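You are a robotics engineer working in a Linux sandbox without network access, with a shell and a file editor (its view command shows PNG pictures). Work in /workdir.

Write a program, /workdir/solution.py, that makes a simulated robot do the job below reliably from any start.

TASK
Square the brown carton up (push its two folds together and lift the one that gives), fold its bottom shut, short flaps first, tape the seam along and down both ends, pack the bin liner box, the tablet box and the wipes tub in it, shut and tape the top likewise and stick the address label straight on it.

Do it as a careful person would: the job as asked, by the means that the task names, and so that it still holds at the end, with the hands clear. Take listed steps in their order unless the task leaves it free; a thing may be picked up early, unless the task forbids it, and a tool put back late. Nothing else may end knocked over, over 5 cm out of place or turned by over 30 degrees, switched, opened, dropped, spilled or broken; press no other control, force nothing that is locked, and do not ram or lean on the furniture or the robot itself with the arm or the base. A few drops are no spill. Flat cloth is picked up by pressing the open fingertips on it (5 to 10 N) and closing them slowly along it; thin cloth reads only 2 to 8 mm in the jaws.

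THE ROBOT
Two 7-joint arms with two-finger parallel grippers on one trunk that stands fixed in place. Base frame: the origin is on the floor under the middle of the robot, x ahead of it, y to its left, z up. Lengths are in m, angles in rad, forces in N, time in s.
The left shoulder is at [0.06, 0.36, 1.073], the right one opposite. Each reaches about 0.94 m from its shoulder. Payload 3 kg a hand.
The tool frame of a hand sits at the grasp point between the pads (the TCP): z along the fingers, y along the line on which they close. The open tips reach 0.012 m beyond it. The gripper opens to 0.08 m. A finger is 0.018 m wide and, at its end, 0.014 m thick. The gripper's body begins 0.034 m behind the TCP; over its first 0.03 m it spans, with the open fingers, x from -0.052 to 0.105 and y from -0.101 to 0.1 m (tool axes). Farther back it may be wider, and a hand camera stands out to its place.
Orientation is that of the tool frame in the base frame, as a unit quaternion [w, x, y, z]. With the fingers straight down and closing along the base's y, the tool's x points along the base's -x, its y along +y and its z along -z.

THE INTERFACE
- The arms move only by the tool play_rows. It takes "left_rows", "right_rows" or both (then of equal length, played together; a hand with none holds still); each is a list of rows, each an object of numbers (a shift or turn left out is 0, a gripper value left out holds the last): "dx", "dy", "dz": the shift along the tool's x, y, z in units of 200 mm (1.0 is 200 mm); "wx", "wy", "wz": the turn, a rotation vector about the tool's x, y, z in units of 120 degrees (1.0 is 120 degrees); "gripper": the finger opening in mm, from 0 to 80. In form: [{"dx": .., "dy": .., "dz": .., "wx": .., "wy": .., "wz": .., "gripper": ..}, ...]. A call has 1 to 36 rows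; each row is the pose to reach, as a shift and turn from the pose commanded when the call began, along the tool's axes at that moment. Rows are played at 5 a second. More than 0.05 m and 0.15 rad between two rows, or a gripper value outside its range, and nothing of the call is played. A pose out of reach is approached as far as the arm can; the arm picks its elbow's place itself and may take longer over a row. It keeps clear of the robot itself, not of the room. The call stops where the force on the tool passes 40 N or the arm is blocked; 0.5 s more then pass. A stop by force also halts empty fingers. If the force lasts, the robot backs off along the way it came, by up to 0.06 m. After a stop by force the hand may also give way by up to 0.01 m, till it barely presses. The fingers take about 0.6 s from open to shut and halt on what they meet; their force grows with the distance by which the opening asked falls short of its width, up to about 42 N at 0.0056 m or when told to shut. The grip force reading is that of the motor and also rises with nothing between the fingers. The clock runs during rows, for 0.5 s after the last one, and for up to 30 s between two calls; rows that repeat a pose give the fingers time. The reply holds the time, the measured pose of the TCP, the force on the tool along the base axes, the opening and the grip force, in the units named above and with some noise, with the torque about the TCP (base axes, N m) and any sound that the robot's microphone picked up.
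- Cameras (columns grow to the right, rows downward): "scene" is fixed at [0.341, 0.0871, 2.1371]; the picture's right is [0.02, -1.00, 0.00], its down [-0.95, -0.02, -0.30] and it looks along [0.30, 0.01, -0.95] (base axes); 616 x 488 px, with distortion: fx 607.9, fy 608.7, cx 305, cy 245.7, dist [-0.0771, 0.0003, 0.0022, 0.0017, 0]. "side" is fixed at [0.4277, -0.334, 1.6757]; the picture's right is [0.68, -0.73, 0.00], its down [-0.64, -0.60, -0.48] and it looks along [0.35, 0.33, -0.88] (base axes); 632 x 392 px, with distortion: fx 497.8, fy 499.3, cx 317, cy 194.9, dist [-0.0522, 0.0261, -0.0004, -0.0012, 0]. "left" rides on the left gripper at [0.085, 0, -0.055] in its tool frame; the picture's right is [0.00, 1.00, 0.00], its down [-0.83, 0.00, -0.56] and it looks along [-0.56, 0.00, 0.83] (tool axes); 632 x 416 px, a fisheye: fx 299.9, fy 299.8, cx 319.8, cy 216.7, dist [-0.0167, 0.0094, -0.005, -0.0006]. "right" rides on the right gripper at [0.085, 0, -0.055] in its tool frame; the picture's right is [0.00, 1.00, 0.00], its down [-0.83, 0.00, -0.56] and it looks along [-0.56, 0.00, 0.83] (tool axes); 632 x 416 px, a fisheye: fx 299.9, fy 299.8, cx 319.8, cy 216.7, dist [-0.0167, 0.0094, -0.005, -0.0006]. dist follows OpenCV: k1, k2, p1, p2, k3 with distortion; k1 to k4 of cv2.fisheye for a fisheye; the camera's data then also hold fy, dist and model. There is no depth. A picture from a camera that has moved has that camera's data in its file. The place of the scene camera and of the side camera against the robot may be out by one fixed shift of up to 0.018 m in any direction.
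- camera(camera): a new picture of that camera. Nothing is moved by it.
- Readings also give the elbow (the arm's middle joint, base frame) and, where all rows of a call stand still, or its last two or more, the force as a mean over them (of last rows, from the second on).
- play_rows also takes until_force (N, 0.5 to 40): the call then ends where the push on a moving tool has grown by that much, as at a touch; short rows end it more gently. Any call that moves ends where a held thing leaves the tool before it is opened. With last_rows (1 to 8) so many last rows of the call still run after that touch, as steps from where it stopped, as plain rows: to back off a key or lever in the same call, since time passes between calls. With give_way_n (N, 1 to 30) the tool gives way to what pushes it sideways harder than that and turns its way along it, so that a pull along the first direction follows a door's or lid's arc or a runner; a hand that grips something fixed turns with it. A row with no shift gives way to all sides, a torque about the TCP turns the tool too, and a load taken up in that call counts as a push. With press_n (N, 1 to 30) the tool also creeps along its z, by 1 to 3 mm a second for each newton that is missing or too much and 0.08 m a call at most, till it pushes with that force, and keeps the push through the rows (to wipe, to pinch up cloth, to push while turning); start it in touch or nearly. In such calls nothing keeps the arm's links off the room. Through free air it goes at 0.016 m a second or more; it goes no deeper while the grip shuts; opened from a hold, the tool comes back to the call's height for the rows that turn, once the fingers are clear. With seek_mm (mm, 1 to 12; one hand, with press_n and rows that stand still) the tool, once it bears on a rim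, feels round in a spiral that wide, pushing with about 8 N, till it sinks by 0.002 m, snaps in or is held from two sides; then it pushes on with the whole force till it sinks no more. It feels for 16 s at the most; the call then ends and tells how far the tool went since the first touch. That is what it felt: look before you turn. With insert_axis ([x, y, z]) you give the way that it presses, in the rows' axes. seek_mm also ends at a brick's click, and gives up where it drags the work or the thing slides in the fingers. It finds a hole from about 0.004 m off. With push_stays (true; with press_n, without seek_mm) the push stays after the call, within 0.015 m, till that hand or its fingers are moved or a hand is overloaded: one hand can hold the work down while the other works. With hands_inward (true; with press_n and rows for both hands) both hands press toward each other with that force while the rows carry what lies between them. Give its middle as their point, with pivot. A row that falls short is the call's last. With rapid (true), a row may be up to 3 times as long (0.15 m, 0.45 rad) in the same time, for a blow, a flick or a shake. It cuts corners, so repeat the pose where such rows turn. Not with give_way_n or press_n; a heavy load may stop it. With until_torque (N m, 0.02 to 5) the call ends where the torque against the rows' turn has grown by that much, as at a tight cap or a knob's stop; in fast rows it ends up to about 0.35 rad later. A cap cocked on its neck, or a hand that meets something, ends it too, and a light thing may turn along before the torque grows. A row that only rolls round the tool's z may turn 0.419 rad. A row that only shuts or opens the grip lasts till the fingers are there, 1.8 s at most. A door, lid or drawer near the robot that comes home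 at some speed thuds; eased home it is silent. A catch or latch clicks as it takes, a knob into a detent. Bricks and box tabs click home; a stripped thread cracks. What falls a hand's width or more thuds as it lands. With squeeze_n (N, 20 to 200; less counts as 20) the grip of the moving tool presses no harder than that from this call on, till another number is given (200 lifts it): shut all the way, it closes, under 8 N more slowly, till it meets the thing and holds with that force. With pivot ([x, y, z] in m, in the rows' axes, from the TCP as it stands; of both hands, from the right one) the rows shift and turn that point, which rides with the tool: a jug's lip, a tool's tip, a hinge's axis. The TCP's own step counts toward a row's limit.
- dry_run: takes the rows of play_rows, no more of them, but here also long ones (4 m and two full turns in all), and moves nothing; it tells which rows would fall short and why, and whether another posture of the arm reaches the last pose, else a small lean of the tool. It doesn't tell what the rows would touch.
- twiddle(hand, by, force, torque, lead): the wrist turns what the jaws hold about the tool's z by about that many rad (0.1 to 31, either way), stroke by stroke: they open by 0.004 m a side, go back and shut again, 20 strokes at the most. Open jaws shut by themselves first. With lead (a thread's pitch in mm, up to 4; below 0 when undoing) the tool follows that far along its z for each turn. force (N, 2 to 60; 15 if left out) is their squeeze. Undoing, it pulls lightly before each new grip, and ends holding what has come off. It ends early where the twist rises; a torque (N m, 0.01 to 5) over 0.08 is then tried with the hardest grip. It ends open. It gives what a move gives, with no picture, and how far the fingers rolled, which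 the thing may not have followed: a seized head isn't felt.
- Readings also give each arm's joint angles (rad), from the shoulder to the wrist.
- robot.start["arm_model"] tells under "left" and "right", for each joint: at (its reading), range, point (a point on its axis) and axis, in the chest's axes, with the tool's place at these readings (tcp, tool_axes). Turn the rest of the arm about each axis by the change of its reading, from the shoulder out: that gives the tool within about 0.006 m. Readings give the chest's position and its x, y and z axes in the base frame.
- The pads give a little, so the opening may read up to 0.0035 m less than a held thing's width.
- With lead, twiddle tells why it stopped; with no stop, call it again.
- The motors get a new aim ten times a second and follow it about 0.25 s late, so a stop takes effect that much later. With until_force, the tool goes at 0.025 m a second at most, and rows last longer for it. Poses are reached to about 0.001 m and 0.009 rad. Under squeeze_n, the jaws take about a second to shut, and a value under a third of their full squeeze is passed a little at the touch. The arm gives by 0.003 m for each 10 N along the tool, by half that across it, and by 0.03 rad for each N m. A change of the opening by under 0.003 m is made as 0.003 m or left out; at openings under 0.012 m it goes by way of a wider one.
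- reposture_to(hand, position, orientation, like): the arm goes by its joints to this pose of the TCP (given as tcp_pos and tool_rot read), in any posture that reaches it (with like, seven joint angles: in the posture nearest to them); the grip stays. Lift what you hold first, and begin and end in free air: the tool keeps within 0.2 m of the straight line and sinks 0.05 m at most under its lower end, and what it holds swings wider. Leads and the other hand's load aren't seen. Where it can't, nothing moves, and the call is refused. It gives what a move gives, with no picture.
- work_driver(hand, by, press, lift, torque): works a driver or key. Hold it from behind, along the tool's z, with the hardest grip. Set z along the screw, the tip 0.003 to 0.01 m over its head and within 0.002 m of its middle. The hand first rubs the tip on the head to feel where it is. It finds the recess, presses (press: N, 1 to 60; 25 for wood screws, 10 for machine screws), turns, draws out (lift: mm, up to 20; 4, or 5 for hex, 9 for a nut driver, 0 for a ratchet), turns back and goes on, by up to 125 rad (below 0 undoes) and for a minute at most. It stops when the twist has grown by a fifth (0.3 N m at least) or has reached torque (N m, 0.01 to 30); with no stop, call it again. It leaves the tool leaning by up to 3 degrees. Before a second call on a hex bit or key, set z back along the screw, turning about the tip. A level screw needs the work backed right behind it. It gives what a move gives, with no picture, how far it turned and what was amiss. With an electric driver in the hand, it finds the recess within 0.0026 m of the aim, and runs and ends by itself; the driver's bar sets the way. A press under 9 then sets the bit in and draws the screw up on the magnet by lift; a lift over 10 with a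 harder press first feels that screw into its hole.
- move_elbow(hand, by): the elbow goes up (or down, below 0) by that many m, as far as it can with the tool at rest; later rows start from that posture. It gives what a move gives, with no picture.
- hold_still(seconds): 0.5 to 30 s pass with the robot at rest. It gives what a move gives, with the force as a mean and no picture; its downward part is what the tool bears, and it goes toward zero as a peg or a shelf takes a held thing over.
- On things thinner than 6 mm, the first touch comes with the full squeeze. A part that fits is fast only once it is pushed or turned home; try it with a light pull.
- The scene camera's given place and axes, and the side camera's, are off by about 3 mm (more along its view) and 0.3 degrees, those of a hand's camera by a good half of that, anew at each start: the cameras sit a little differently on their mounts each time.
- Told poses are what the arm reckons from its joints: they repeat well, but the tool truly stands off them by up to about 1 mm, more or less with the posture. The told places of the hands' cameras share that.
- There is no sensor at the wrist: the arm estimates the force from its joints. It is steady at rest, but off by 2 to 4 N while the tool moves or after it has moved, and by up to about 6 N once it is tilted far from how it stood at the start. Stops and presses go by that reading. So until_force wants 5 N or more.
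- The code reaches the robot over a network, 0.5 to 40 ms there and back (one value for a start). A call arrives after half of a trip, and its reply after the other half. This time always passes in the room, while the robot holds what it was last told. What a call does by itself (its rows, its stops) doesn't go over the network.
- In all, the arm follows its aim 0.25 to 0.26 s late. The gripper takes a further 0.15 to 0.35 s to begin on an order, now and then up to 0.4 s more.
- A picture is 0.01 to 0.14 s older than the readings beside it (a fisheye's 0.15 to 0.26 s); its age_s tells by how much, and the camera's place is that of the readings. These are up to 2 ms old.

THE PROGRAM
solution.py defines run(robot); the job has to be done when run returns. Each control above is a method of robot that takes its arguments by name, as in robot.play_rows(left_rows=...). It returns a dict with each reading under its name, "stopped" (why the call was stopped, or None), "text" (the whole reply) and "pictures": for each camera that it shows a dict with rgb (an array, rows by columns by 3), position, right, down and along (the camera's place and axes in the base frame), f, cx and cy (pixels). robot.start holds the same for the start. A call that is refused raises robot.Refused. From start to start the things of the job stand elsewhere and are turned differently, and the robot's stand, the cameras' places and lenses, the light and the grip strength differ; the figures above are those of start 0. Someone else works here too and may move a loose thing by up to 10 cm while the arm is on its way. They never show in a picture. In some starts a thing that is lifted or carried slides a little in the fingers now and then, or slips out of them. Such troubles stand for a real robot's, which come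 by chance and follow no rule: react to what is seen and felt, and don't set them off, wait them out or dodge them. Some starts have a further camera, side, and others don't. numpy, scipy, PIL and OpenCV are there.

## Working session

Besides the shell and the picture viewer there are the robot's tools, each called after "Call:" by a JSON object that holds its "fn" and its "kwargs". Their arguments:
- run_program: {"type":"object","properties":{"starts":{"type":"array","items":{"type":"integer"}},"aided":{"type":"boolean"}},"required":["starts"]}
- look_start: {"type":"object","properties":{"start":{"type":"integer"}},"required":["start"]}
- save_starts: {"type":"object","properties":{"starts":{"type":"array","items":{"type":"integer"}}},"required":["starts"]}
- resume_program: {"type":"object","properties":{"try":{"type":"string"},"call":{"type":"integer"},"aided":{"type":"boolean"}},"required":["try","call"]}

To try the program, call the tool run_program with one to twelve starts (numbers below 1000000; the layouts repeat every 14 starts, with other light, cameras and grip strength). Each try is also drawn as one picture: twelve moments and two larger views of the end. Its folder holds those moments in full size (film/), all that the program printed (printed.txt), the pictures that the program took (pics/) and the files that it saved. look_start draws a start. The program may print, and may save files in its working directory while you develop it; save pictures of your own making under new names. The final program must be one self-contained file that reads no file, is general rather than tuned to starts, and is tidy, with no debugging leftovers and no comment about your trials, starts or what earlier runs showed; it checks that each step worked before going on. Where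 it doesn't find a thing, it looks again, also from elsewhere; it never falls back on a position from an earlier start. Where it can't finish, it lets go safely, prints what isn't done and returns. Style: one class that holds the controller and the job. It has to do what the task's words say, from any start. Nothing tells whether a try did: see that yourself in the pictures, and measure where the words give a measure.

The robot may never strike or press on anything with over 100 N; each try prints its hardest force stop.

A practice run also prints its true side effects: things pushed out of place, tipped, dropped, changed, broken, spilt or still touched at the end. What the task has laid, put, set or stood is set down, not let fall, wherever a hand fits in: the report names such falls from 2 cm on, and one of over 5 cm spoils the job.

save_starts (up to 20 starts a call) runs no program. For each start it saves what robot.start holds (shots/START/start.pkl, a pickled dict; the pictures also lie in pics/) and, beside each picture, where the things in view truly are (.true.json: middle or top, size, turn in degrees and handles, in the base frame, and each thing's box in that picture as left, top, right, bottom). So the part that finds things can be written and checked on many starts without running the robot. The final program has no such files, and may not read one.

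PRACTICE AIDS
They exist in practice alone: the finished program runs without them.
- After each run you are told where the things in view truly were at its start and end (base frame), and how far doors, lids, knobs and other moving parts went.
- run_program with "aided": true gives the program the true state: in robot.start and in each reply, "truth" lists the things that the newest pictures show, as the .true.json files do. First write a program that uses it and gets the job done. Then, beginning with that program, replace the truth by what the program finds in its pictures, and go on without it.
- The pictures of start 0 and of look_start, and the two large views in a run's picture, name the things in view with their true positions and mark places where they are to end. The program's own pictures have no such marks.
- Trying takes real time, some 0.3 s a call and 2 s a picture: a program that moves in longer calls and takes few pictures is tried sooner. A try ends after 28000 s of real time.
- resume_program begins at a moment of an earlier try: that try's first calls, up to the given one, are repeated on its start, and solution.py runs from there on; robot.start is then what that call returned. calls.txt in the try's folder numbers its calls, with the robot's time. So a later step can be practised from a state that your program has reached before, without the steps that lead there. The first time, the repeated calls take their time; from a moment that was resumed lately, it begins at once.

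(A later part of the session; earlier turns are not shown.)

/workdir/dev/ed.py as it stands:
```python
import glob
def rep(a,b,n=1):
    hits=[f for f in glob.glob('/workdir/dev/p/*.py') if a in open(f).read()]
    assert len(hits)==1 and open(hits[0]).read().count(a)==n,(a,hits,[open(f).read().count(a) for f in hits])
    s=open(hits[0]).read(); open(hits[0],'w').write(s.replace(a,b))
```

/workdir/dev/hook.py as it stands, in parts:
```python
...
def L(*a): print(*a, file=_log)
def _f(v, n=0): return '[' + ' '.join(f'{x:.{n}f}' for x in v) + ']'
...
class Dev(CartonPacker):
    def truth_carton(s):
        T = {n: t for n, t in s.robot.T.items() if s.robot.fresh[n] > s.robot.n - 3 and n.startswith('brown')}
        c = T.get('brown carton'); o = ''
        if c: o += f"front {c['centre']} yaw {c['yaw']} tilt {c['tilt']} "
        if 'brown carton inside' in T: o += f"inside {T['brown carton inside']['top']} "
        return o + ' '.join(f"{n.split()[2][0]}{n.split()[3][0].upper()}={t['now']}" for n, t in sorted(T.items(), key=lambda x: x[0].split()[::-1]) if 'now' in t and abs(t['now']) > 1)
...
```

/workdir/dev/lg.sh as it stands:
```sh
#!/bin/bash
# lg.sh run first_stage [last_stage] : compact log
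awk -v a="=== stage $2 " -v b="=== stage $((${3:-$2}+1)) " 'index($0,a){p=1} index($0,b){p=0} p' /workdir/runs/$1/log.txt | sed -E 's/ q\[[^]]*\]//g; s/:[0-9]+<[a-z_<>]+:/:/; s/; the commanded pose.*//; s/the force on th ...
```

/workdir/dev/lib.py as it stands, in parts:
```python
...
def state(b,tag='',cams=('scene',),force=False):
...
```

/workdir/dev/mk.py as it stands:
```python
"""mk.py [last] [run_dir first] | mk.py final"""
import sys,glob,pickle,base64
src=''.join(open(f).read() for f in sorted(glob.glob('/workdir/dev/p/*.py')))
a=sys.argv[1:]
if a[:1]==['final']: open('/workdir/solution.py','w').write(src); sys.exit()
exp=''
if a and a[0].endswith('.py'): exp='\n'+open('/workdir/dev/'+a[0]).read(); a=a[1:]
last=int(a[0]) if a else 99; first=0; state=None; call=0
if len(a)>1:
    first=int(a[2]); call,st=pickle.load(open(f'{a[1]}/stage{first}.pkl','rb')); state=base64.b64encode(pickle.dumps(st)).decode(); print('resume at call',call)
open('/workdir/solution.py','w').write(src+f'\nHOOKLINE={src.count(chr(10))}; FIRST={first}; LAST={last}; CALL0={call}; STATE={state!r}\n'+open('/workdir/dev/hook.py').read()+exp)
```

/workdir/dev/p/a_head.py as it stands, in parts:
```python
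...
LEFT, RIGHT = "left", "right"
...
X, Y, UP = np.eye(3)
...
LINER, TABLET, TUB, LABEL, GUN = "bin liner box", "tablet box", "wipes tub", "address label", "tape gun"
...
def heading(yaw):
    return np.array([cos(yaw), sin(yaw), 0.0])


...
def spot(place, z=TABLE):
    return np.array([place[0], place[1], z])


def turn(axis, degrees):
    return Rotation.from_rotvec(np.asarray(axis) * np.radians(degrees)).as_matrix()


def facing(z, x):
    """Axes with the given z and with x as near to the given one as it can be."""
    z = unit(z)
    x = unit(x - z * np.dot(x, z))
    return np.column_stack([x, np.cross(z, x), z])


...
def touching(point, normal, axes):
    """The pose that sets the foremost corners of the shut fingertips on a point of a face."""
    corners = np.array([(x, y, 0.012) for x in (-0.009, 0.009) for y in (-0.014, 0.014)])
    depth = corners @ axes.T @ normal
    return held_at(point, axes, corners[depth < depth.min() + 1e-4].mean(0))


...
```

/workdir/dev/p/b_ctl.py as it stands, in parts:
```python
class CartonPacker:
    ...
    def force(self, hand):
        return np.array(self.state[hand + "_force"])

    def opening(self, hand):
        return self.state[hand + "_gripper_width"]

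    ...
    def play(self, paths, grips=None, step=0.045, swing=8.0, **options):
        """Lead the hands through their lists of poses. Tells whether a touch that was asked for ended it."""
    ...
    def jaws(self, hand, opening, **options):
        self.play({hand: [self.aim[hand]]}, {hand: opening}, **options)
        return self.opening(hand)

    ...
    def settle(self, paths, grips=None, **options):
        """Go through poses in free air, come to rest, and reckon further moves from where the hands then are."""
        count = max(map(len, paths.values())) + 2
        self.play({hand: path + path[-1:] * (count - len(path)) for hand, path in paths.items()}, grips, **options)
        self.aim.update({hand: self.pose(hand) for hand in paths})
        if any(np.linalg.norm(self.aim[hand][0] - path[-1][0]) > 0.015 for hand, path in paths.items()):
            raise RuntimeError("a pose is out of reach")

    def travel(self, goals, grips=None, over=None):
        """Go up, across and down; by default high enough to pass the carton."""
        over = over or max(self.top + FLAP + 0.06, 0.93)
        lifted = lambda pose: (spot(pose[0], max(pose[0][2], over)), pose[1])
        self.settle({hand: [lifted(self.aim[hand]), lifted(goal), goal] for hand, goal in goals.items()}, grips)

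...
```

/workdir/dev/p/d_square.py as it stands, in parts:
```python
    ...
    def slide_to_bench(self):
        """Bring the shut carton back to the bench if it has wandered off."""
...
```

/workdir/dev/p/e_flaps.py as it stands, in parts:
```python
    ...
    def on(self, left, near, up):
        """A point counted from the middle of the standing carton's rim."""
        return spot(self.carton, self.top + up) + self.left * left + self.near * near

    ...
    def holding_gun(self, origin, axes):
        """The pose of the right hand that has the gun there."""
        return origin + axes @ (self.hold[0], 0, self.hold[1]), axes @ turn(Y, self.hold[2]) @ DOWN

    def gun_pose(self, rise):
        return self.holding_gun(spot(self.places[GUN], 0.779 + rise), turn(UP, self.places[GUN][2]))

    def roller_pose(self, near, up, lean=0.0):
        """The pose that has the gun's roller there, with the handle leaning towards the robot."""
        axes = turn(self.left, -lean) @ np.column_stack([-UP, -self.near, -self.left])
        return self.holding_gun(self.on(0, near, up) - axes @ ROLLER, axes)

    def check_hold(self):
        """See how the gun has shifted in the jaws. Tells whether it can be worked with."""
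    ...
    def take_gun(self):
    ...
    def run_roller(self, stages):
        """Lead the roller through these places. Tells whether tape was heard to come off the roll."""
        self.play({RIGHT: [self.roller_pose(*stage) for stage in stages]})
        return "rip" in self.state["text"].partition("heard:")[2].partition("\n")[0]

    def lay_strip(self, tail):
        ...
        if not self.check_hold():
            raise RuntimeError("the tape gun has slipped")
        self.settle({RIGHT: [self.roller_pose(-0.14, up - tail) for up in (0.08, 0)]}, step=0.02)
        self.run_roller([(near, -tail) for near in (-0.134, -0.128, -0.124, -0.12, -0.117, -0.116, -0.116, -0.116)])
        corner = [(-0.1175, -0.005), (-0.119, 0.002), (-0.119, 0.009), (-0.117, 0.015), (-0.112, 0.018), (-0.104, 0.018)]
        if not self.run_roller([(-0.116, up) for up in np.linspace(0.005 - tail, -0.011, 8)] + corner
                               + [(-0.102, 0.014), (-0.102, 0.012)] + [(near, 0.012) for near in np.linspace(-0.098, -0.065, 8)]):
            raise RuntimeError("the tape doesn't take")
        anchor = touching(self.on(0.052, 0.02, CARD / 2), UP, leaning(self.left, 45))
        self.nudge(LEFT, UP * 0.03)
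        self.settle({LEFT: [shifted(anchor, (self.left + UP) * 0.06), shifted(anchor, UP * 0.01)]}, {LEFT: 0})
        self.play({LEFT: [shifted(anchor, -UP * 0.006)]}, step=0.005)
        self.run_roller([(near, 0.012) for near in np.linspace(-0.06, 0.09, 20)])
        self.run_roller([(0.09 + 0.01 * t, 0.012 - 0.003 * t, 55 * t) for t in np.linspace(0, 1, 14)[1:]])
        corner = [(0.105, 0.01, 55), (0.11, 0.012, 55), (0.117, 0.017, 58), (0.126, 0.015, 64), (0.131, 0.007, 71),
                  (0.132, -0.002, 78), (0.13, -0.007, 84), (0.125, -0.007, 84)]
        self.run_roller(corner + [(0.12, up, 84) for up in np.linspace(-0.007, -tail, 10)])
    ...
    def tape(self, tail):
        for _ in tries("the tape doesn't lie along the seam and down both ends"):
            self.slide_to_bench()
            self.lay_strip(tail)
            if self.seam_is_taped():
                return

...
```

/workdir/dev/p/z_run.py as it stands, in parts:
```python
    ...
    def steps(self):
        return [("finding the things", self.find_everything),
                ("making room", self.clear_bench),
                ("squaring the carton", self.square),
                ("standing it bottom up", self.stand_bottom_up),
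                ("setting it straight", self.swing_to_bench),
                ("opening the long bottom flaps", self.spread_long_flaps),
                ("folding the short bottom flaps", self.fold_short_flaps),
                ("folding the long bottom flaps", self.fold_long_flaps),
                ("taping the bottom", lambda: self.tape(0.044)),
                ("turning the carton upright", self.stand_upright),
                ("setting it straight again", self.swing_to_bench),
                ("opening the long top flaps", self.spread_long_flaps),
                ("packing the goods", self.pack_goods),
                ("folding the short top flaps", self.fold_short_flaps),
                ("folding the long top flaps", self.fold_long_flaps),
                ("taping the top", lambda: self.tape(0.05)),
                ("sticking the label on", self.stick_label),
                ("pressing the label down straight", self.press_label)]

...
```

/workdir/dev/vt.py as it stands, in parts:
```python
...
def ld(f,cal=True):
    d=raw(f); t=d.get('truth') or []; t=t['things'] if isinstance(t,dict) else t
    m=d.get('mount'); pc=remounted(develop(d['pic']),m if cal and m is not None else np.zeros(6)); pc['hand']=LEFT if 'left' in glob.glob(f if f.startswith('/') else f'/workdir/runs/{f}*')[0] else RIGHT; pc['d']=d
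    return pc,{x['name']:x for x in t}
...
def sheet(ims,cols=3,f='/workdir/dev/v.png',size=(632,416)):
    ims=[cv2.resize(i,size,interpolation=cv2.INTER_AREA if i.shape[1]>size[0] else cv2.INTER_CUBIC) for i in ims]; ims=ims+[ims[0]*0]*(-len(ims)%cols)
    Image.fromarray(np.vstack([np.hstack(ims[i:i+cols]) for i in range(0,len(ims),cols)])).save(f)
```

View /workdir/dev/v.png

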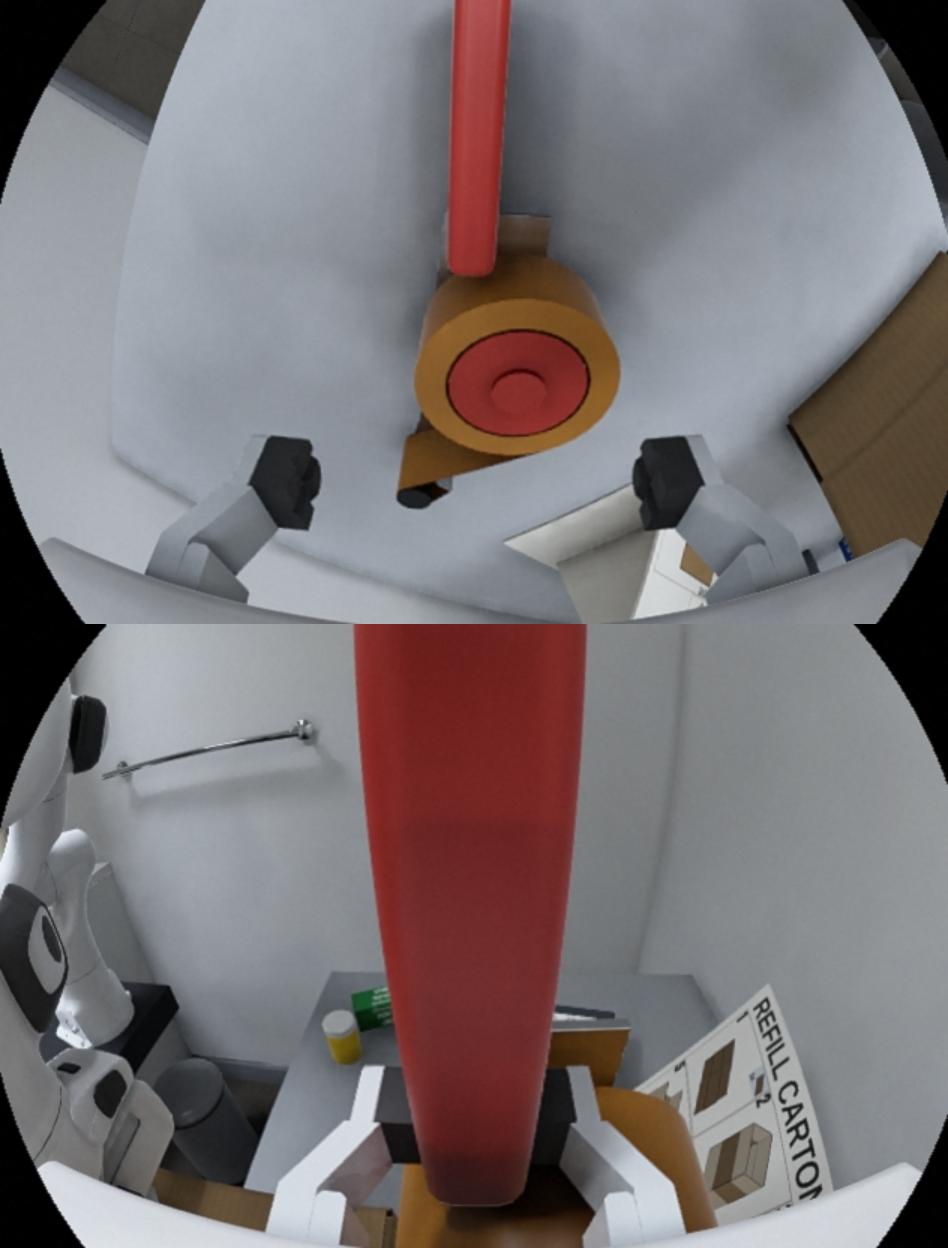

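```bash
cd /workdir; for r in runs/05[3-6]*; do [ -f $r/log.txt ] && echo "== $r" && grep -A7 "HOLD" $r/log.txt | grep -v " pic " | grep -B1 -A4 "lay_strip" | sed -E 's/ q\[[^]]*\]//g; s/t[0-9]+ [a-z_:0-9<]* +//' | grep -v "^--" | head -14; done 2>/dev/null | cut -c1-150 | head -90
```

```text
== runs/053_start42
== runs/053_start43
== runs/053_start44
== runs/053_start45
== runs/054_start42
   HOLD True [58.0 1.3 -0.2] sc 1.00
130 |r [836 -54 1049] F[1.9 -0.8 -7.3] w21.9 g29 T[0.51 0.35 0.11]
131 |r [813 -56 1050] F[7.0 0.7 -6.6] w22.1 g29 T[0.57 -0.60 0.22]
132 |r [762 -56 1121] F[5.1 -2.4 2.9] w21.9 g29 T[0.46 0.56 0.33]
     >> heard: rip, rip, rip, rip
133 |l [584 -58 966] F[1.1 -0.7 -1.4] w36.5 g0 T[0.04 0.08 -0.08]
134 |l [641 -3 954] F[0.3 0.5 -1.3] w0.0 g21 T[-0.20 -0.05 -0.26]
135 |l [641 -3 944] F[-3.1 0.9 13.2] w0.0 g20 T[-0.29 -0.15 -0.25]
   HOLD True [58.0 1.9 -1.0] sc 0.96
145 |r [715 -408 793] F[-1.7 -0.4 -4.3] w21.9 g29 T[-0.07 0.01 -0.15]
146 |r [714 -408 780] F[0.2 -3.4 -1.4] w21.9 g29 T[0.10 0.21 -0.10]
     >> stopped in row 6 (right hand): the force on the tool changed by as much as was asked; the commanded pose now lies on the row's line, as far al
147 |r [714 -408 780] F[-0.4 -2.5 0.5] w35.8 g0 T[0.21 -0.04 -0.13]
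148 |r [714 -408 880] F[0.3 -2.2 -0.1] w35.8 g0 T[0.14 0.01 -0.20]
== runs/055_start42
== runs/056_start43
   HOLD True [58.0 1.0 0.0] sc 1.00
129 |r [833 -89 1059] F[-1.0 3.8 1.5] w0.0 g20 T[-0.10 -0.13 -0.17]
     >> heard: thud
     >> stopped in row 9 (right hand): the held thing left the tool; the commanded pose is now the measured one
!!! TROUBLE the arm was stopped: stopped in row 9 (right hand): the held thing left the tool; the commanded pose is now the measured one
130 |l [583 -96 947] F[0.4 0.7 7.1] w52.2 g0 T[-0.05 0.24 -0.08]
== runs/056_start44
   HOLD True [58.0 1.1 -3.6] sc 0.99
136 |r [844 -74 1059] F[-0.5 -3.7 2.4] w21.9 g26 T[-0.15 0.26 -0.44]
137 |r [822 -74 1061] F[5.6 -2.5 0.9] w22.2 g26 T[-0.04 -0.56 -0.21]
     >> heard: rip
138 |r [769 -74 1118] F[2.6 -2.7 9.0] w21.9 g26 T[-0.03 0.21 -0.15]
     >> heard: rip, rip, rip, rip
139 |l [592 -77 965] F[-0.5 1.9 0.1] w35.9 g0 T[-0.03 -0.06 0.05]
140 |l [650 -22 953] F[-0.9 1.3 -0.3] w0.0 g21 T[-0.08 0.02 0.13]
   HOLD True [58.0 3.7 -5.1] sc 0.98
150 |r [760 -491 795] F[-1.0 0.0 -2.9] w21.9 g26 T[0.09 0.02 -0.15]
151 |r [760 -491 780] F[-1.0 0.7 -2.1] w22.0 g26 T[-0.01 0.25 -0.17]
     >> stopped in row 6 (right hand): the force on the tool changed by as much as was asked; the commanded pose now lies on the row's line, as far al
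152 |r [761 -491 781] F[-0.1 0.5 0.4] w35.9 g0 T[0.03 0.10 -0.03]
153 |r [760 -492 880] F[-0.2 -0.4 0.6] w35.9 g0 T[0.08 0.12 -0.14]
== runs/056_start45
   HOLD True [58.0 0.4 -1.0] sc 0.99
154 |r [835 -50 1059] F[-3.3 -6.0 -2.1] w21.9 g23 T[0.34 0.19 -0.02]
155 |r [813 -51 1060] F[-0.1 -5.7 -2.8] w22.1 g23 T[0.49 -0.47 -0.25]
     >> heard: rip
156 |r [761 -52 1116] F[-3.8 -6.1 2.3] w21.9 g23 T[0.58 0.17 -0.14]
     >> heard: snap, rip
157 |l [584 -57 965] F[0.5 0.4 1.3] w35.6 g0 T[-0.03 0.14 -0.08]
158 |l [641 -2 952] F[-0.5 -0.6 3.1] w0.0 g19 T[0.27 -0.11 0.01]
   HOLD True [58.0 1.3 -2.0] sc 0.97
169 |r [795 -455 792] F[-0.3 -0.8 -2.3] w21.9 g23 T[-0.16 0.30 0.13]
170 |r [796 -456 780] F[-0.7 0.2 -1.7] w21.9 g23 T[-0.29 0.15 0.21]
     >> stopped in row 6 (right hand): the force on the tool changed by as much as was asked; the commanded pose now lies on the row's line, as far al
171 |r [796 -456 780] F[-0.2 0.0 0.5] w35.9 g0 T[-0.09 0.18 0.16]
172 |r [796 -455 880] F[-0.9 -1.1 0.1] w35.9 g0 T[0.06 -0.05 -0.27]
== runs/056_start46
   HOLD True [58.0 1.6 -7.1] sc 0.97
150 |r [835 -36 1059] F[3.9 0.4 -6.7] w22.0 g24 T[0.40 0.09 0.45]
151 |r [811 -36 1061] F[7.2 0.2 -4.5] w22.4 g24 T[0.19 -0.58 0.20]
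152 |r [760 -36 1120] F[2.4 -0.5 1.2] w22.0 g24 T[0.55 0.21 0.19]
     >> heard: rip
153 |l [582 -38 964] F[-0.9 -1.8 -0.2] w36.0 g0 T[0.24 -0.12 -0.13]
154 |l [640 17 952] F[-2.3 0.8 0.4] w0.0 g18 T[-0.19 0.10 0.08]
155 |l [640 16 942] F[-3.8 -0.2 12.4] w0.0 g18 T[-0.22 0.15 0.11]
```

```bash
cd /workdir/dev; python3 - <<'E'
from ed import rep
rep("np.array([0.058, 0.001, 0.0])","np.array([0.064, 0.001, 0.0])")
rep('''    def gun_pose(self, rise):
        return self.holding_gun(spot(self.places[GUN], 0.779 + rise), turn(UP, self.places[GUN][2]))''','''    def gun_pose(self, rise, ahead=0.0):
        yaw = self.places[GUN][2]
        return self.holding_gun(spot(self.places[GUN], 0.779 + rise) + heading(yaw) * ahead, turn(UP, yaw))''')
rep('''                self.settle({RIGHT: [self.gun_pose(0.06)]}, {RIGHT: 0.036}, step=0.03)
                blocked = self.play({RIGHT: [self.gun_pose(0)]}, step=0.01, until_force=9)
                if not blocked and abs(self.jaws(RIGHT, 0) - 0.022) < 0.003:
''','''                self.settle({RIGHT: [self.gun_pose(0.06, -0.012)]}, {RIGHT: 0.036}, step=0.03)
                blocked = self.play({RIGHT: [self.gun_pose(0, -0.012)]}, step=0.01, until_force=9)
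                self.jaws(RIGHT, 0.026)
                self.play({RIGHT: [self.gun_pose(0, 0.004)]}, step=0.002)
                if not blocked and abs(self.jaws(RIGHT, 0) - 0.022) < 0.003:
''')
E
cat > x_wall.py <<'E'
def experiment(job):
    self = job
    job.slide_to_bench()
    def straddle(height):
        return self.on(0, 0.078, height + 0.012), facing(-UP, self.near)
    self.travel({LEFT: straddle(0.06), RIGHT: self.gun_pose(0.2)}, {LEFT: 0.036})
    self.play({LEFT: [straddle(-0.003)]}, step=0.01)
    self.take_gun()
    start = self.roller_pose(-0.14, 0.056)
    self.settle({RIGHT: [(np.array([0.68, -0.36, 1.12]), self.aim[RIGHT][1]), (np.array([0.72, -0.3, 1.18]), start[1]), start]}, step=0.035)
    self.check_hold()
    def say(tag):
        L('WALL', tag, 'Ty %.2f' % (self.state['right_ft_torque'][1] - t0), 'F', _f(self.force(RIGHT) - f0, 1), 'w%.1f' % (self.opening(RIGHT) * 1000), self.state["text"].partition("heard:")[2].partition("\n")[0])
    depth, tail = -0.114, 0.055
    self.settle({RIGHT: [self.roller_pose(-0.14, up - tail) for up in (0.08, 0)]}, step=0.02)
    t0, f0 = self.state['right_ft_torque'][1], self.force(RIGHT); say(f'--- {depth} {tail}')
    for n in (-0.128, -0.124, -0.121, -0.118, -0.116, depth):
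        self.run_roller([(n, -tail)] * 2); say(f'touch {n}')
    for a, b in ((0.005 - tail, -0.03), (-0.025, -0.011)):
        self.run_roller([(depth, up) for up in np.linspace(a, b, 4)]); say(f'up {b}')
    d = depth + 0.116
    for part in ([(-0.1175 + d * .7, -0.005), (-0.119 + d * .4, 0.002)], [(-0.119, 0.009), (-0.117, 0.015)], [(-0.112, 0.018), (-0.104, 0.018)], [(-0.102, 0.014), (-0.102, 0.012)], [(near, 0.012) for near in np.linspace(-0.098, -0.04, 8)]):
        self.run_roller(part); say(str(part[-1]))
    self.check_hold()
E
python3 mk.py x_wall.py 8 ../runs/056_start45 8
```

```text
resume at call 138
```

Call:
{"fn": "resume_program", "kwargs": {"try": "056_start45", "call": 138, "aided": true}}

```text
start 45: the program ran to its end; ended at 409 s after 32 calls; force stops 0; side effects: parcel back bottom is still touched; parcel front bottom is still touched; parcel gun is still touched; picture: runs/058_start45/film.png
truly, at the start (base frame, m): brown carton middle [0.652, -0.002, 0.752], turned 74.0 degrees; bin liner box middle [0.676, 0.429, 0.772], turned -156.0 degrees; brown carton inside top [0.695, -0.014, 0.828], turned 74.0 degrees; tablet box middle [0.818, 0.35, 0.775], turned 46.0 degrees; wipes tub middle [0.628, 0.339, 0.785], turned -97.0 degrees; address label middle [0.928, 0.32, 0.825], turned -101.0 degrees; brown carton right top flap middle [0.621, 0.199, 0.754], turned to -0.0 degrees (shut 90.0, open 0.0); brown carton back top flap middle [0.608, 0.167, 0.761], turned to 0.0 degrees (shut 90.0, open 0.0); brown carton left wall middle [0.642, -0.036, 0.758], turned to 2.0 degrees (shut 90.0, open 0.0); brown carton left bottom flap middle [0.724, -0.059, 0.758], turned to 0.0 degrees (shut 90.0, open 0.0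); brown carton left top flap middle [0.561, -0.012, 0.758], turned to 0.0 degrees (shut 90.0, open 0.0); brown carton front bottom flap middle [0.737, -0.027, 0.752], turned to 0.0 degrees (shut 90.0, open 0.0); brown carton back wall middle [0.693, 0.142, 0.761], turned to 178.0 degrees (shut 90.0, open 0.0); brown carton front top flap middle [0.567, 0.022, 0.752], turned to 0.0 degrees (shut 90.0, open 0.0); brown carton back bottom flap middle [0.779, 0.118, 0.761], turned to 0.0 degrees (shut 90.0, open 0.0); leaflet middle [1.006, -0.011, 0.883], turned -103.0 degrees
truly, at the end (base frame, m): brown carton middle [0.659, 0.016, 0.876], turned -177.0 degrees; bin liner box middle [0.676, 0.429, 0.772], turned -156.0 degrees; brown carton inside top [0.663, -0.06, 0.921], turned -177.0 degrees; tablet box middle [0.818, 0.35, 0.775], turned 46.0 degrees; wipes tub middle [0.628, 0.339, 0.785], turned -97.0 degrees; address label middle [0.928, 0.32, 0.825], turned -101.0 degrees; brown carton right bottom flap middle [0.587, -0.065, 0.923], turned to 90.0 degrees (shut 90.0, open 0.0); red tape gun middle [0.753, -0.052, 1.082], turned -68.0 degrees; brown carton right wall middle [0.549, -0.066, 0.876], turned to 88.3 degrees (shut 90.0, open 0.0); brown carton front bottom flap middle [0.661, -0.022, 0.927], turned to 90.3 degrees (shut 90.0, open 0.0); brown carton back bottom flap middle [0.66, -0.099, 0.927], turned to 90.3 degrees (shut 90.0, open 0.0); brown carton back wall middle [0.662, -0.137, 0.876], turned to 91.7 degrees (shut 90.0, open 0.0); brown carton left bottom flap middle [0.734, -0.056, 0.923], turned to 90.0 degrees (shut 90.0, open 0.0); brown carton right top flap middle [0.549, -0.065, 0.791], turned to -0.0 degrees (shut 90.0, open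 0.0); brown carton front top flap middle [0.659, 0.016, 0.788], turned to 1.0 degrees (shut 90.0, open 0.0); brown carton back top flap middle [0.662, -0.136, 0.788], turned to 1.4 degrees (shut 90.0, open 0.0)
truly, parts that move: brown carton right top flap turns from 90 (shut) to 0 (open) degrees: -0 at the start, -0 to -0 on the way, -0 at the end; brown carton back top flap turns from 90 (shut) to 0 (open) degrees: 0 at the start, 0 to 1.6 on the way, 1.4 at the end; brown carton left wall turns from 90 (shut) to 0 (open) degrees: 2 at the start, 2 to 88.4 on the way, 88.3 at the end; brown carton left bottom flap turns from 90 (shut) to 0 (open) degrees: 0 at the start, 0 to 90 on the way, 90 at the end; brown carton left top flap turns from 90 (shut) to 0 (open) degrees: 0 at the start, 0 to 0 on the way, -0 at the end; brown carton front bottom flap turns from 90 (shut) to 0 (open) degrees: 0 at the start, 0 to 90.3 on the way, 90.3 at the end; brown carton back wall turns from 90 (shut) to 0 (open) degrees: 178 at the start, 91.6 to 178 on the way, 91.7 at the end; brown carton front top flap turns from 90 (shut) to 0 (open) degrees: 0 at the start, 0 to 1.9 on the way, 1 at the end
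The carton is packed, taped and labelled.
```

```bash
cd /workdir; grep -E "WALL|HOLD|take_gun|SPOT|Error" runs/058_start45/log.txt | sed -E 's/ q\[[^]]*\]//g' | tail -45
```

```text
144 t371 travel:491<take_gun:1036  |r [798 -450 920] F[-0.4 -0.9 1.2] w79.9 g0 T[-0.15 -0.03 -0.01]
145 pic right take_gun:1036
   SPOT tape gun True [ 0.7478 -0.4881 33.6212] sc 1.00 err [1.8 -0.1] 0.6 z0.779 tilt 0
146 t373 take_gun:1040  |r [791 -460 839] F[0.0 -0.5 1.8] w36.2 g0 T[-0.01 -0.02 0.01]
147 t376 take_gun:1041  |r [791 -459 780] F[0.1 -0.3 1.0] w36.2 g0 T[-0.14 0.05 -0.08]
148 t376 jaws:469<take_gun:1042  |r [791 -459 780] F[0.1 -0.3 1.1] w26.2 g0 T[-0.14 0.06 -0.08]
149 t379 take_gun:1043  |r [805 -450 780] F[-0.7 0.0 0.5] w26.2 g0 T[-0.34 -0.06 -0.07]
150 t380 jaws:469<take_gun:1044  |r [805 -450 780] F[-0.3 0.1 0.2] w21.9 g23 T[-0.36 -0.43 -0.23]
151 t382 take_gun:1046  |r [804 -450 810] F[-0.1 0.1 -2.7] w21.9 g23 T[-0.44 0.02 -0.07]
152 t384 take_gun:1047  |r [804 -450 1029] F[-0.2 -1.2 -3.1] w21.9 g22 T[-0.12 0.26 0.08]
   HOLD True [64.0 1.0 -1.3] sc 1.00
WALL --- -0.114 0.055 Ty 0.00 F [0.0 0.0 0.0] w21.9 
WALL touch -0.128 Ty -0.10 F [0.0 0.5 0.7] w21.9 
WALL touch -0.124 Ty -0.07 F [0.0 0.1 0.8] w21.9 
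WALL touch -0.121 Ty -0.43 F [2.4 -0.2 0.9] w21.9 
WALL touch -0.118 Ty -0.74 F [4.4 0.0 1.1] w21.9 
WALL touch -0.116 Ty -0.66 F [3.5 -0.3 0.9] w22.1 
WALL touch -0.114 Ty -0.82 F [4.0 -0.9 1.1] w22.1 
WALL up -0.03 Ty -0.78 F [3.8 -0.6 -0.7] w22.1  rip
WALL up -0.011 Ty -0.62 F [3.2 0.8 -0.6] w22.1  rip
WALL (-0.1182, 0.002) Ty -0.29 F [-0.5 0.1 0.5] w22.1 
WALL (-0.117, 0.015) Ty -0.22 F [0.4 -0.5 0.0] w21.9 
WALL (-0.104, 0.018) Ty -0.23 F [0.1 1.3 0.4] w21.9 
WALL (-0.102, 0.012) Ty -0.18 F [-1.0 0.2 2.3] w21.9 
WALL (np.float64(-0.04), 0.012) Ty -0.07 F [0.9 -0.1 6.2] w21.9  snap, rip
   HOLD True [64.0 1.3 -1.7] sc 1.00
```

```bash
cd /workdir/dev; ls ../runs/058_start45/*.pkl; python3 -c "
from vt import *
ims=[]
for n in ('057_start45/c153','058_start45/c154'):
    pc,T=ld(n); ims.append(pc['rgb'][216:416,170:470]); print(T.get('red tape gun'), pc['position'])
sheet(ims,2,size=(750,500))
"
```

```text
../runs/058_start45/c140_left.pkl
../runs/058_start45/c141_right.pkl
../runs/058_start45/c145_right.pkl
../runs/058_start45/c155_right.pkl
../runs/058_start45/c170_right.pkl
{'name': 'red tape gun', 'centre': [0.855, -0.05, 1.126], 'size': [0.307, 0.125, 0.058], 'yaw': 103.0, 'tilt': 91, 'foot_top_z': [0.972, 1.28], 'handles': [[0.838, -0.051, 1.219]]} [ 0.8396 -0.1085  1.242 ]Traceback (most recent call last):
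  File "<string>", line 5, in <module>
    pc,T=ld(n); ims.append(pc['rgb'][216:416,170:470]); print(T.get('red tape gun'), pc['position'])
         ~~^^^
  File "/workdir/dev/vt.py", line 10, in ld
    d=raw(f); t=d.get('truth') or []; t=t['things'] if isinstance(t,dict) else t
  File "/workdir/dev/vt.py", line 6, in raw
    d=pickle.load(open(glob.glob(f if f.startswith('/') else f'/workdir/runs/{f}*')[0],'rb'))
                       ~~~~~~~~~~~~~~~~~~~~~~~~~~~~~~~~~~~~~~~~~~~~~~~~~~~~~~~~~~~~^^^
IndexError: list index out of range
```

View /workdir/dev/v.png

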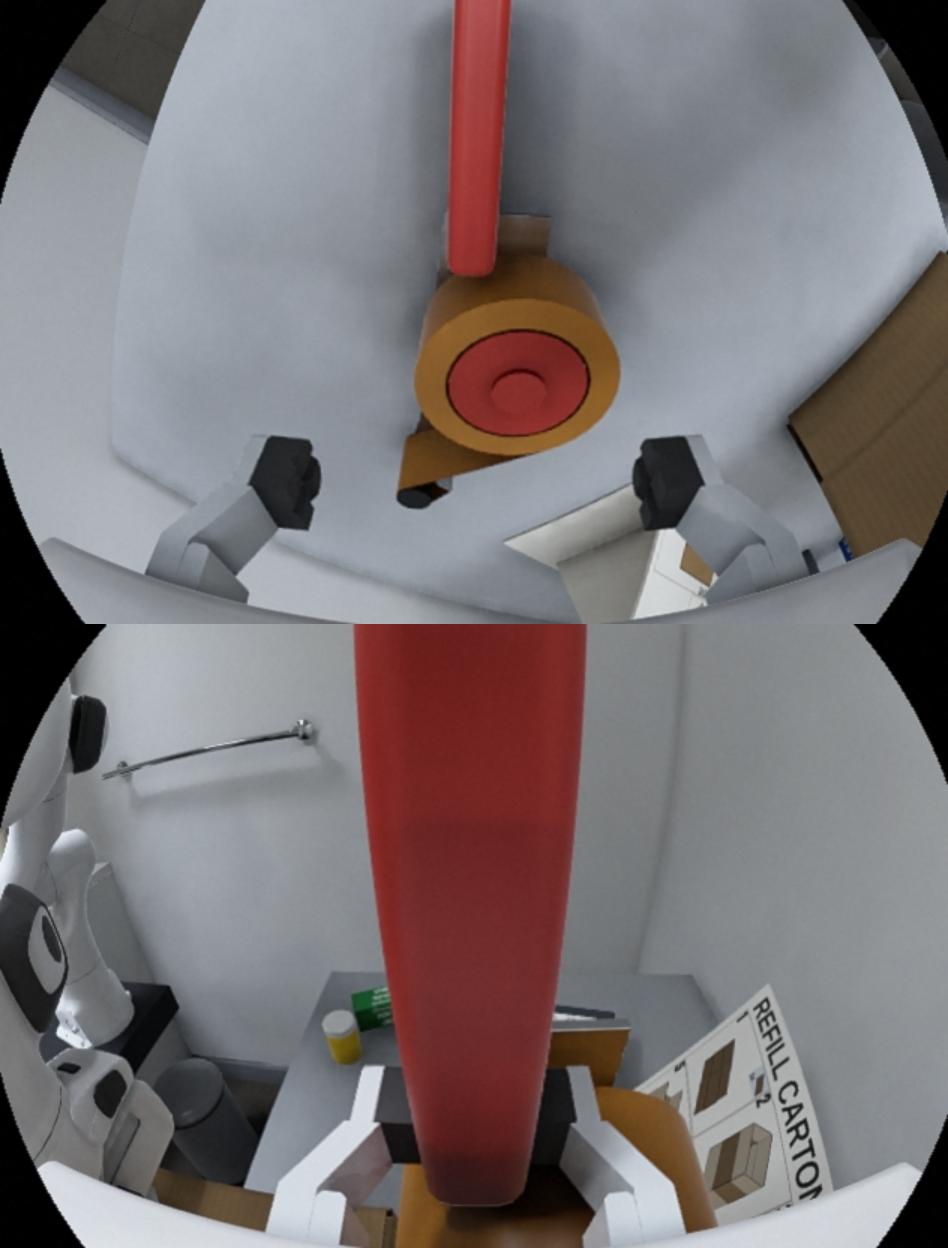

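```bash
cd /workdir/dev; python3 -c "
from vt import *
for n in ('057_start45/c153','058_start45/c155','058_start45/c170'):
    pc,T=ld(n); g=T.get('red tape gun'); print(g, pc['position'])
"; grep -B1 "pic right check_hold" ../runs/05[78]_start45/log.txt | cut -c1-140
```

```text
{'name': 'red tape gun', 'centre': [0.855, -0.05, 1.126], 'size': [0.307, 0.125, 0.058], 'yaw': 103.0, 'tilt': 91, 'foot_top_z': [0.972, 1.28], 'handles': [[0.838, -0.051, 1.219]]} [ 0.8396 -0.1085  1.242 ]
{'name': 'red tape gun', 'centre': [0.854, -0.047, 1.125], 'size': [0.307, 0.125, 0.058], 'yaw': 100.0, 'tilt': 91, 'foot_top_z': [0.971, 1.279], 'handles': [[0.837, -0.049, 1.219]]} [ 0.8383 -0.1054  1.2355]
{'name': 'red tape gun', 'centre': [0.753, -0.052, 1.082], 'size': [0.307, 0.125, 0.058], 'yaw': -68.0, 'tilt': 90, 'foot_top_z': [0.928, 1.236], 'handles': [[0.736, -0.052, 1.175]]} [ 0.7376 -0.108   1.1938]
../runs/057_start45/log.txt-152 t390   |r [838 -51 1160] F[-5.1 -6.1 -2.8] w21.9 g23 T[0.46 0.25 -0.16] q[0.3 1.0 -0.4 0.8 1.9 1.6 1.4]
../runs/057_start45/log.txt:153 pic right check_hold:1022
--
../runs/058_start45/log.txt-154 t393   |r [836 -49 1153] F[-5.5 -7.5 -2.7] w21.9 g23 T[0.51 0.17 -0.23] q[0.3 1.0 -0.4 0.8 1.9 1.6 1.4]
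../runs/058_start45/log.txt:155 pic right check_hold:1023
--
../runs/058_start45/log.txt-WALL (np.float64(-0.04), 0.012) Ty -0.07 F [0.9 -0.1 6.2] w21.9  snap, rip
../runs/058_start45/log.txt:170 pic right check_hold:1023
```

```bash
cd /workdir/dev; python3 - <<'E'
from ed import rep
rep("np.array([0.064, 0.001, 0.0])","np.array([0.066, 0.001, 0.0])")
s=open('x_wall.py').read()
s=s[:s.index("    depth, tail = ")]+'''    tail = 0.06
    self.settle({RIGHT: [self.roller_pose(-0.14, up - tail) for up in (0.08, 0)]}, step=0.02)
    t0, f0 = self.state['right_ft_torque'][1], self.force(RIGHT); say('---')
    up = -tail
    for depth in (-0.118, -0.114, -0.110, -0.106, -0.102, -0.098, -0.092):
        lean = -np.degrees((depth + 0.118) / 0.169)
        self.run_roller([(depth, up, lean)] * 4); say(f'press {depth}')
        self.run_roller([(depth, u, lean) for u in np.linspace(up, up + 0.007, 5)]); say('   up'); up += 0.007
    self.robot.camera(camera=RIGHT); L('WALL', job.truth_carton(), job.robot.T['red tape gun'])
    self.run_roller([(n, up) for n in np.linspace(-0.1, -0.13, 6)]); say('off')
    self.check_hold()
'''
open('x_wall.py','w').write(s)
E
python3 mk.py x_wall.py 8 ../runs/056_start45 8
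```

```text
resume at call 138
```

Call:
{"fn": "resume_program", "kwargs": {"try": "056_start45", "call": 138}}

```text
start 45: the program crashed; ended at 416 s after 33 calls; force stops 0; side effects: parcel back bottom is still touched; parcel front bottom is still touched; parcel gun is still touched; picture: runs/059_start45/film.png
truly, at the start (base frame, m): brown carton middle [0.652, -0.002, 0.752], turned 74.0 degrees; bin liner box middle [0.676, 0.429, 0.772], turned -156.0 degrees; brown carton inside top [0.695, -0.014, 0.828], turned 74.0 degrees; tablet box middle [0.818, 0.35, 0.775], turned 46.0 degrees; wipes tub middle [0.628, 0.339, 0.785], turned -97.0 degrees; address label middle [0.928, 0.32, 0.825], turned -101.0 degrees; brown carton right top flap middle [0.621, 0.199, 0.754], turned to -0.0 degrees (shut 90.0, open 0.0); brown carton back top flap middle [0.608, 0.167, 0.761], turned to 0.0 degrees (shut 90.0, open 0.0); brown carton left wall middle [0.642, -0.036, 0.758], turned to 2.0 degrees (shut 90.0, open 0.0); brown carton left bottom flap middle [0.724, -0.059, 0.758], turned to 0.0 degrees (shut 90.0, open 0.0); brown carton left top flap middle [0.561, -0.012, 0.758], turned to 0.0 degrees (shut 90.0, open 0.0); brown carton front bottom flap middle [0.737, -0.027, 0.752], turned to 0.0 degrees (shut 90.0, open 0.0); brown carton back wall middle [0.693, 0.142, 0.761], turned to 178.0 degrees (shut 90.0, open 0.0); brown carton front top flap middle [0.567, 0.022, 0.752], turned to 0.0 degrees (shut 90.0, open 0.0); brown carton back bottom flap middle [0.779, 0.118, 0.761], turned to 0.0 degrees (shut 90.0, open 0.0); leaflet middle [1.006, -0.011, 0.883], turned -103.0 degrees
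truly, at the end (base frame, m): brown carton middle [0.66, 0.018, 0.877], turned -178.0 degrees; bin liner box middle [0.676, 0.429, 0.772], turned -156.0 degrees; brown carton inside top [0.663, -0.059, 0.921], turned -178.0 degrees; tablet box middle [0.818, 0.35, 0.775], turned 46.0 degrees; wipes tub middle [0.628, 0.339, 0.785], turned -97.0 degrees; address label middle [0.928, 0.32, 0.825], turned -101.0 degrees; brown carton right bottom flap middle [0.587, -0.062, 0.923], turned to 90.0 degrees (shut 90.0, open 0.0); red tape gun middle [0.833, -0.049, 1.048], turned 68.0 degrees; brown carton right wall middle [0.549, -0.063, 0.876], turned to 88.3 degrees (shut 90.0, open 0.0); brown carton back bottom flap middle [0.66, -0.097, 0.927], turned to 90.3 degrees (shut 90.0, open 0.0); brown carton front bottom flap middle [0.661, -0.02, 0.927], turned to 90.3 degrees (shut 90.0, open 0.0); brown carton back wall middle [0.661, -0.136, 0.876], turned to 91.7 degrees (shut 90.0, open 0.0); brown carton left bottom flap middle [0.734, -0.055, 0.923], turned to 90.0 degrees (shut 90.0, open 0.0); brown carton right top flap middle [0.549, -0.063, 0.791], turned to -0.0 degrees (shut 90.0, open 0.0); brown carton front top flap middle [0.66, 0.018, 0.788], turned to 0.7 degrees (shut 90.0, open 0.0); brown carton back top flap middle [0.661, -0.134, 0.788], turned to 1.7 degrees (shut 90.0, open 0.0)
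truly, parts that move: brown carton right top flap turns from 90 (shut) to 0 (open) degrees: -0 at the start, -0 to -0 on the way, -0 at the end; brown carton back top flap turns from 90 (shut) to 0 (open) degrees: 0 at the start, 0 to 1.7 on the way, 1.7 at the end; brown carton left wall turns from 90 (shut) to 0 (open) degrees: 2 at the start, 2 to 88.4 on the way, 88.3 at the end; brown carton left bottom flap turns from 90 (shut) to 0 (open) degrees: 0 at the start, 0 to 90 on the way, 90 at the end; brown carton left top flap turns from 90 (shut) to 0 (open) degrees: 0 at the start, 0 to 0 on the way, -0 at the end; brown carton front bottom flap turns from 90 (shut) to 0 (open) degrees: 0 at the start, 0 to 90.3 on the way, 90.3 at the end; brown carton back wall turns from 90 (shut) to 0 (open) degrees: 178 at the start, 91.6 to 178 on the way, 91.7 at the end; brown carton front top flap turns from 90 (shut) to 0 (open) degrees: 0 at the start, 0 to 1.9 on the way, 0.7 at the end
The carton is packed, taped and labelled.
Traceback (most recent call last):
  File "solution.py", line 1333, in run
    if 'experiment' in globals(): experiment(job)
                                  ~~~~~~~~~~^^^^^
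  File "solution.py", line 1357, in experiment
    self.robot.camera(camera=RIGHT); L('WALL', job.truth_carton(), job.robot.T['red tape gun'])
                                                                   ~~~~~~~~~~~^^^^^^^^^^^^^^^^
KeyError: 'red tape gun'
```

```bash
cd /workdir; grep -E "WALL|HOLD|Error" runs/059_start45/log.txt | sed -E 's/ q\[[^]]*\]//g' | tail -45
```

```text
   HOLD True [66.0 0.6 -0.9] sc 1.00
WALL --- Ty 0.00 F [0.0 0.0 0.0] w21.9 
WALL press -0.118 Ty -0.48 F [3.4 0.9 -0.2] w22.1 
WALL    up Ty -0.54 F [3.4 -0.2 -1.6] w22.1 
WALL press -0.114 Ty -0.70 F [3.4 -0.2 -1.1] w22.1 
WALL    up Ty -0.73 F [3.9 -0.6 -1.8] w22.1  rip
WALL press -0.11 Ty -0.81 F [3.6 -0.7 0.3] w22.4 
WALL    up Ty -0.79 F [3.8 -1.0 -1.9] w22.7 
WALL press -0.106 Ty -0.84 F [4.8 0.4 -0.4] w23.0 
WALL    up Ty -0.84 F [4.6 0.5 -1.7] w23.0  rip
WALL press -0.102 Ty -0.88 F [5.2 0.2 -0.5] w23.2 
WALL    up Ty -0.73 F [4.3 1.0 -2.0] w23.5  rip
WALL press -0.098 Ty -0.82 F [4.0 -0.1 -0.5] w23.8 
WALL    up Ty -0.70 F [3.6 -0.8 -1.6] w23.8 
WALL press -0.092 Ty -0.94 F [6.2 -1.0 -0.3] w24.3 
WALL    up Ty -0.98 F [5.5 -0.2 -2.3] w24.3 
```

```bash
cd /workdir/dev; python3 - <<'E'
from ed import rep
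s=open('p/e_flaps.py').read()
a=s.index('        self.settle({RIGHT: [self.roller_pose(-0.14, up - tail) for up in (0.08, 0)]}, step=0.02)')
b=s.index('        anchor = touching(')
s=s[:a]+'''        self.settle({RIGHT: [self.roller_pose(-0.14, up - tail, 8) for up in (0.08, 0)]}, step=0.02)
        self.run_roller([(near, -tail, 8) for near in (-0.134, -0.128, -0.124, -0.12, -0.117, -0.114)]
                        + [(-0.113 + 0.013 * t, -tail + (tail - 0.009) * t, 8) for t in np.linspace(0, 1, 9)])
        self.run_roller([(-0.106, -0.008, 8), (-0.112, -0.006, 7), (-0.118, -0.003, 6), (-0.121, 0.003, 5), (-0.12, 0.01, 4), (-0.117, 0.016, 3), (-0.112, 0.018, 2), (-0.106, 0.018, 1)])
        self.run_roller([(-0.105, 0.014), (-0.105, 0.011), (-0.105, 0.011)])
        if not self.run_roller([(near, 0.0115) for near in np.linspace(-0.1, -0.065, 8)]):
            raise RuntimeError("the tape doesn't take")
'''+s[b:]
open('p/e_flaps.py','w').write(s)
rep("self.tape(0.044)","self.tape(0.055)"); rep("self.tape(0.05))","self.tape(0.043))")
E
python3 mk.py 9 ../runs/056_start45 8
```

```text
resume at call 138
```

Call:
{"fn": "resume_program", "kwargs": {"try": "056_start45", "call": 138}}

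```text
start 45: the program ran to its end; ended at 466 s after 47 calls; force stops 0; side effects: none; picture: runs/060_start45/film.png
truly, at the start (base frame, m): brown carton middle [0.652, -0.002, 0.752], turned 74.0 degrees; bin liner box middle [0.676, 0.429, 0.772], turned -156.0 degrees; brown carton inside top [0.695, -0.014, 0.828], turned 74.0 degrees; tablet box middle [0.818, 0.35, 0.775], turned 46.0 degrees; wipes tub middle [0.628, 0.339, 0.785], turned -97.0 degrees; address label middle [0.928, 0.32, 0.825], turned -101.0 degrees; brown carton right top flap middle [0.621, 0.199, 0.754], turned to -0.0 degrees (shut 90.0, open 0.0); brown carton back top flap middle [0.608, 0.167, 0.761], turned to 0.0 degrees (shut 90.0, open 0.0); brown carton left wall middle [0.642, -0.036, 0.758], turned to 2.0 degrees (shut 90.0, open 0.0); brown carton left bottom flap middle [0.724, -0.059, 0.758], turned to 0.0 degrees (shut 90.0, open 0.0); brown carton left top flap middle [0.561, -0.012, 0.758], turned to 0.0 degrees (shut 90.0, open 0.0); brown carton front bottom flap middle [0.737, -0.027, 0.752], turned to 0.0 degrees (shut 90.0, open 0.0); brown carton back wall middle [0.693, 0.142, 0.761], turned to 178.0 degrees (shut 90.0, open 0.0); brown carton front top flap middle [0.567, 0.022, 0.752], turned to 0.0 degrees (shut 90.0, open 0.0); brown carton back bottom flap middle [0.779, 0.118, 0.761], turned to 0.0 degrees (shut 90.0, open 0.0); leaflet middle [1.006, -0.011, 0.883], turned -103.0 degrees
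truly, at the end (base frame, m): brown carton middle [0.661, 0.021, 0.876], turned -176.0 degrees; bin liner box middle [0.676, 0.429, 0.772], turned -156.0 degrees; brown carton inside top [0.666, -0.055, 0.921], turned -176.0 degrees; tablet box middle [0.818, 0.35, 0.775], turned 46.0 degrees; wipes tub middle [0.628, 0.339, 0.785], turned -97.0 degrees; address label middle [0.928, 0.32, 0.825], turned -101.0 degrees; brown carton back bottom flap middle [0.665, -0.094, 0.927], turned to 90.2 degrees (shut 90.0, open 0.0); brown carton back wall middle [0.667, -0.132, 0.876], turned to 91.7 degrees (shut 90.0, open 0.0); brown carton right bottom flap middle [0.591, -0.061, 0.923], turned to 90.0 degrees (shut 90.0, open 0.0); brown carton left bottom flap middle [0.737, -0.049, 0.923], turned to 90.0 degrees (shut 90.0, open 0.0); brown carton front bottom flap middle [0.663, -0.017, 0.927], turned to 90.3 degrees (shut 90.0, open 0.0); brown carton right wall middle [0.552, -0.063, 0.876], turned to 88.3 degrees (shut 90.0, open 0.0); brown carton left wall middle [0.776, -0.048, 0.876], turned to 88.3 degrees (shut 90.0, open 0.0); brown carton back top flap middle [0.667, -0.132, 0.788], turned to 0.9 degrees (shut 90.0, open 0.0); brown carton right top flap middle [0.552, -0.063, 0.792], turned to -0.0 degrees (shut 90.0, open 0.0); brown carton left top flap middle [0.776, -0.048, 0.792], turned to -0.0 degrees (shut 90.0, open 0.0)
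truly, parts that move: brown carton right top flap turns from 90 (shut) to 0 (open) degrees: -0 at the start, -0 to -0 on the way, -0 at the end; brown carton back top flap turns from 90 (shut) to 0 (open) degrees: 0 at the start, 0 to 1.8 on the way, 0.9 at the end; brown carton left wall turns from 90 (shut) to 0 (open) degrees: 2 at the start, 2 to 88.4 on the way, 88.3 at the end; brown carton left bottom flap turns from 90 (shut) to 0 (open) degrees: 0 at the start, 0 to 90 on the way, 90 at the end; brown carton left top flap turns from 90 (shut) to 0 (open) degrees: 0 at the start, 0 to 0 on the way, -0 at the end; brown carton front bottom flap turns from 90 (shut) to 0 (open) degrees: 0 at the start, 0 to 90.3 on the way, 90.3 at the end; brown carton back wall turns from 90 (shut) to 0 (open) degrees: 178 at the start, 91.6 to 178 on the way, 91.7 at the end; brown carton front top flap turns from 90 (shut) to 0 (open) degrees: 0 at the start, 0 to 1.9 on the way, 1 at the end
The carton is packed, taped and labelled.
```

```bash
cd /workdir; dev/lg.sh 060_start45 8 | grep -A1 -E "run_roller|HOLD|TAPED|TROUBLE" | grep -v "^--" | cut -c1-130 | head -50
```

```text
   HOLD True [66.0 0.4 -1.8] sc 1.00
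156 t396 lay_strip:1121  |r [812 -50 1044] F[-4.8 -6.4 -2.1] w21.9 g23 T[0.47 0.33 -0.35]
157 t400 run_roller:1080  |r [774 -52 1090] F[1.5 -6.6 -4.1] w23.5 g23 T[0.57 -0.62 -0.30]
     >> heard: rip, rip
158 t402 run_roller:1082  |r [799 -51 1114] F[-3.9 -5.9 -2.3] w21.9 g23 T[0.39 0.12 -0.15]
159 t403 run_roller:1083  |r [801 -51 1112] F[-3.1 -5.8 6.9] w21.9 g23 T[0.36 0.17 -0.12]
     >> heard: rip
160 t405 run_roller:1084  |r [762 -52 1112] F[-3.1 -6.5 7.0] w21.9 g23 T[0.31 0.34 -0.02]
     >> heard: rip
164 t416 run_roller:1090  |r [607 -57 1112] F[-2.1 -6.5 7.0] w21.9 g23 T[0.44 0.26 0.02]
     >> heard: rip, rip, rip
165 t419 run_roller:1091  |r [444 -62 1062] F[-3.6 -5.7 3.7] w22.1 g23 T[0.43 -0.41 -0.23]
     >> heard: rip
166 t423 run_roller:1094  |r [375 -64 923] F[-11.1 -6.4 -0.7] w21.9 g22 T[0.15 0.50 -0.32]
     >> heard: rip, rip
167 t426 run_roller:1095  |r [454 -61 1020] F[-8.9 -4.6 -2.4] w22.1 g23 T[0.28 0.78 -0.37]
     >> heard: snap
168 t427 run_roller:1096  |r [409 -63 1020] F[-3.6 -5.8 -2.3] w22.1 g23 T[0.47 0.38 -0.23]
169 t428 lay_strip:1121  |l [639 29 998] F[0.1 -1.6 1.9] w0.0 g18 T[0.19 -0.06 -0.15]
   HOLD True [71.4 -0.2 -9.5] sc 0.99
173 t442 put_gun_back:1098  |r [807 -450 791] F[-0.3 -0.5 -2.3] w21.9 g23 T[-0.25 0.31 0.03]
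   TAPED True [0.46 0.86 0.84 0.42]
   TAPED True [0.45 0.70 0.70 0.41]
   TAPED True [0.51 0.64 0.58 0.13]
END 185 465.9
```

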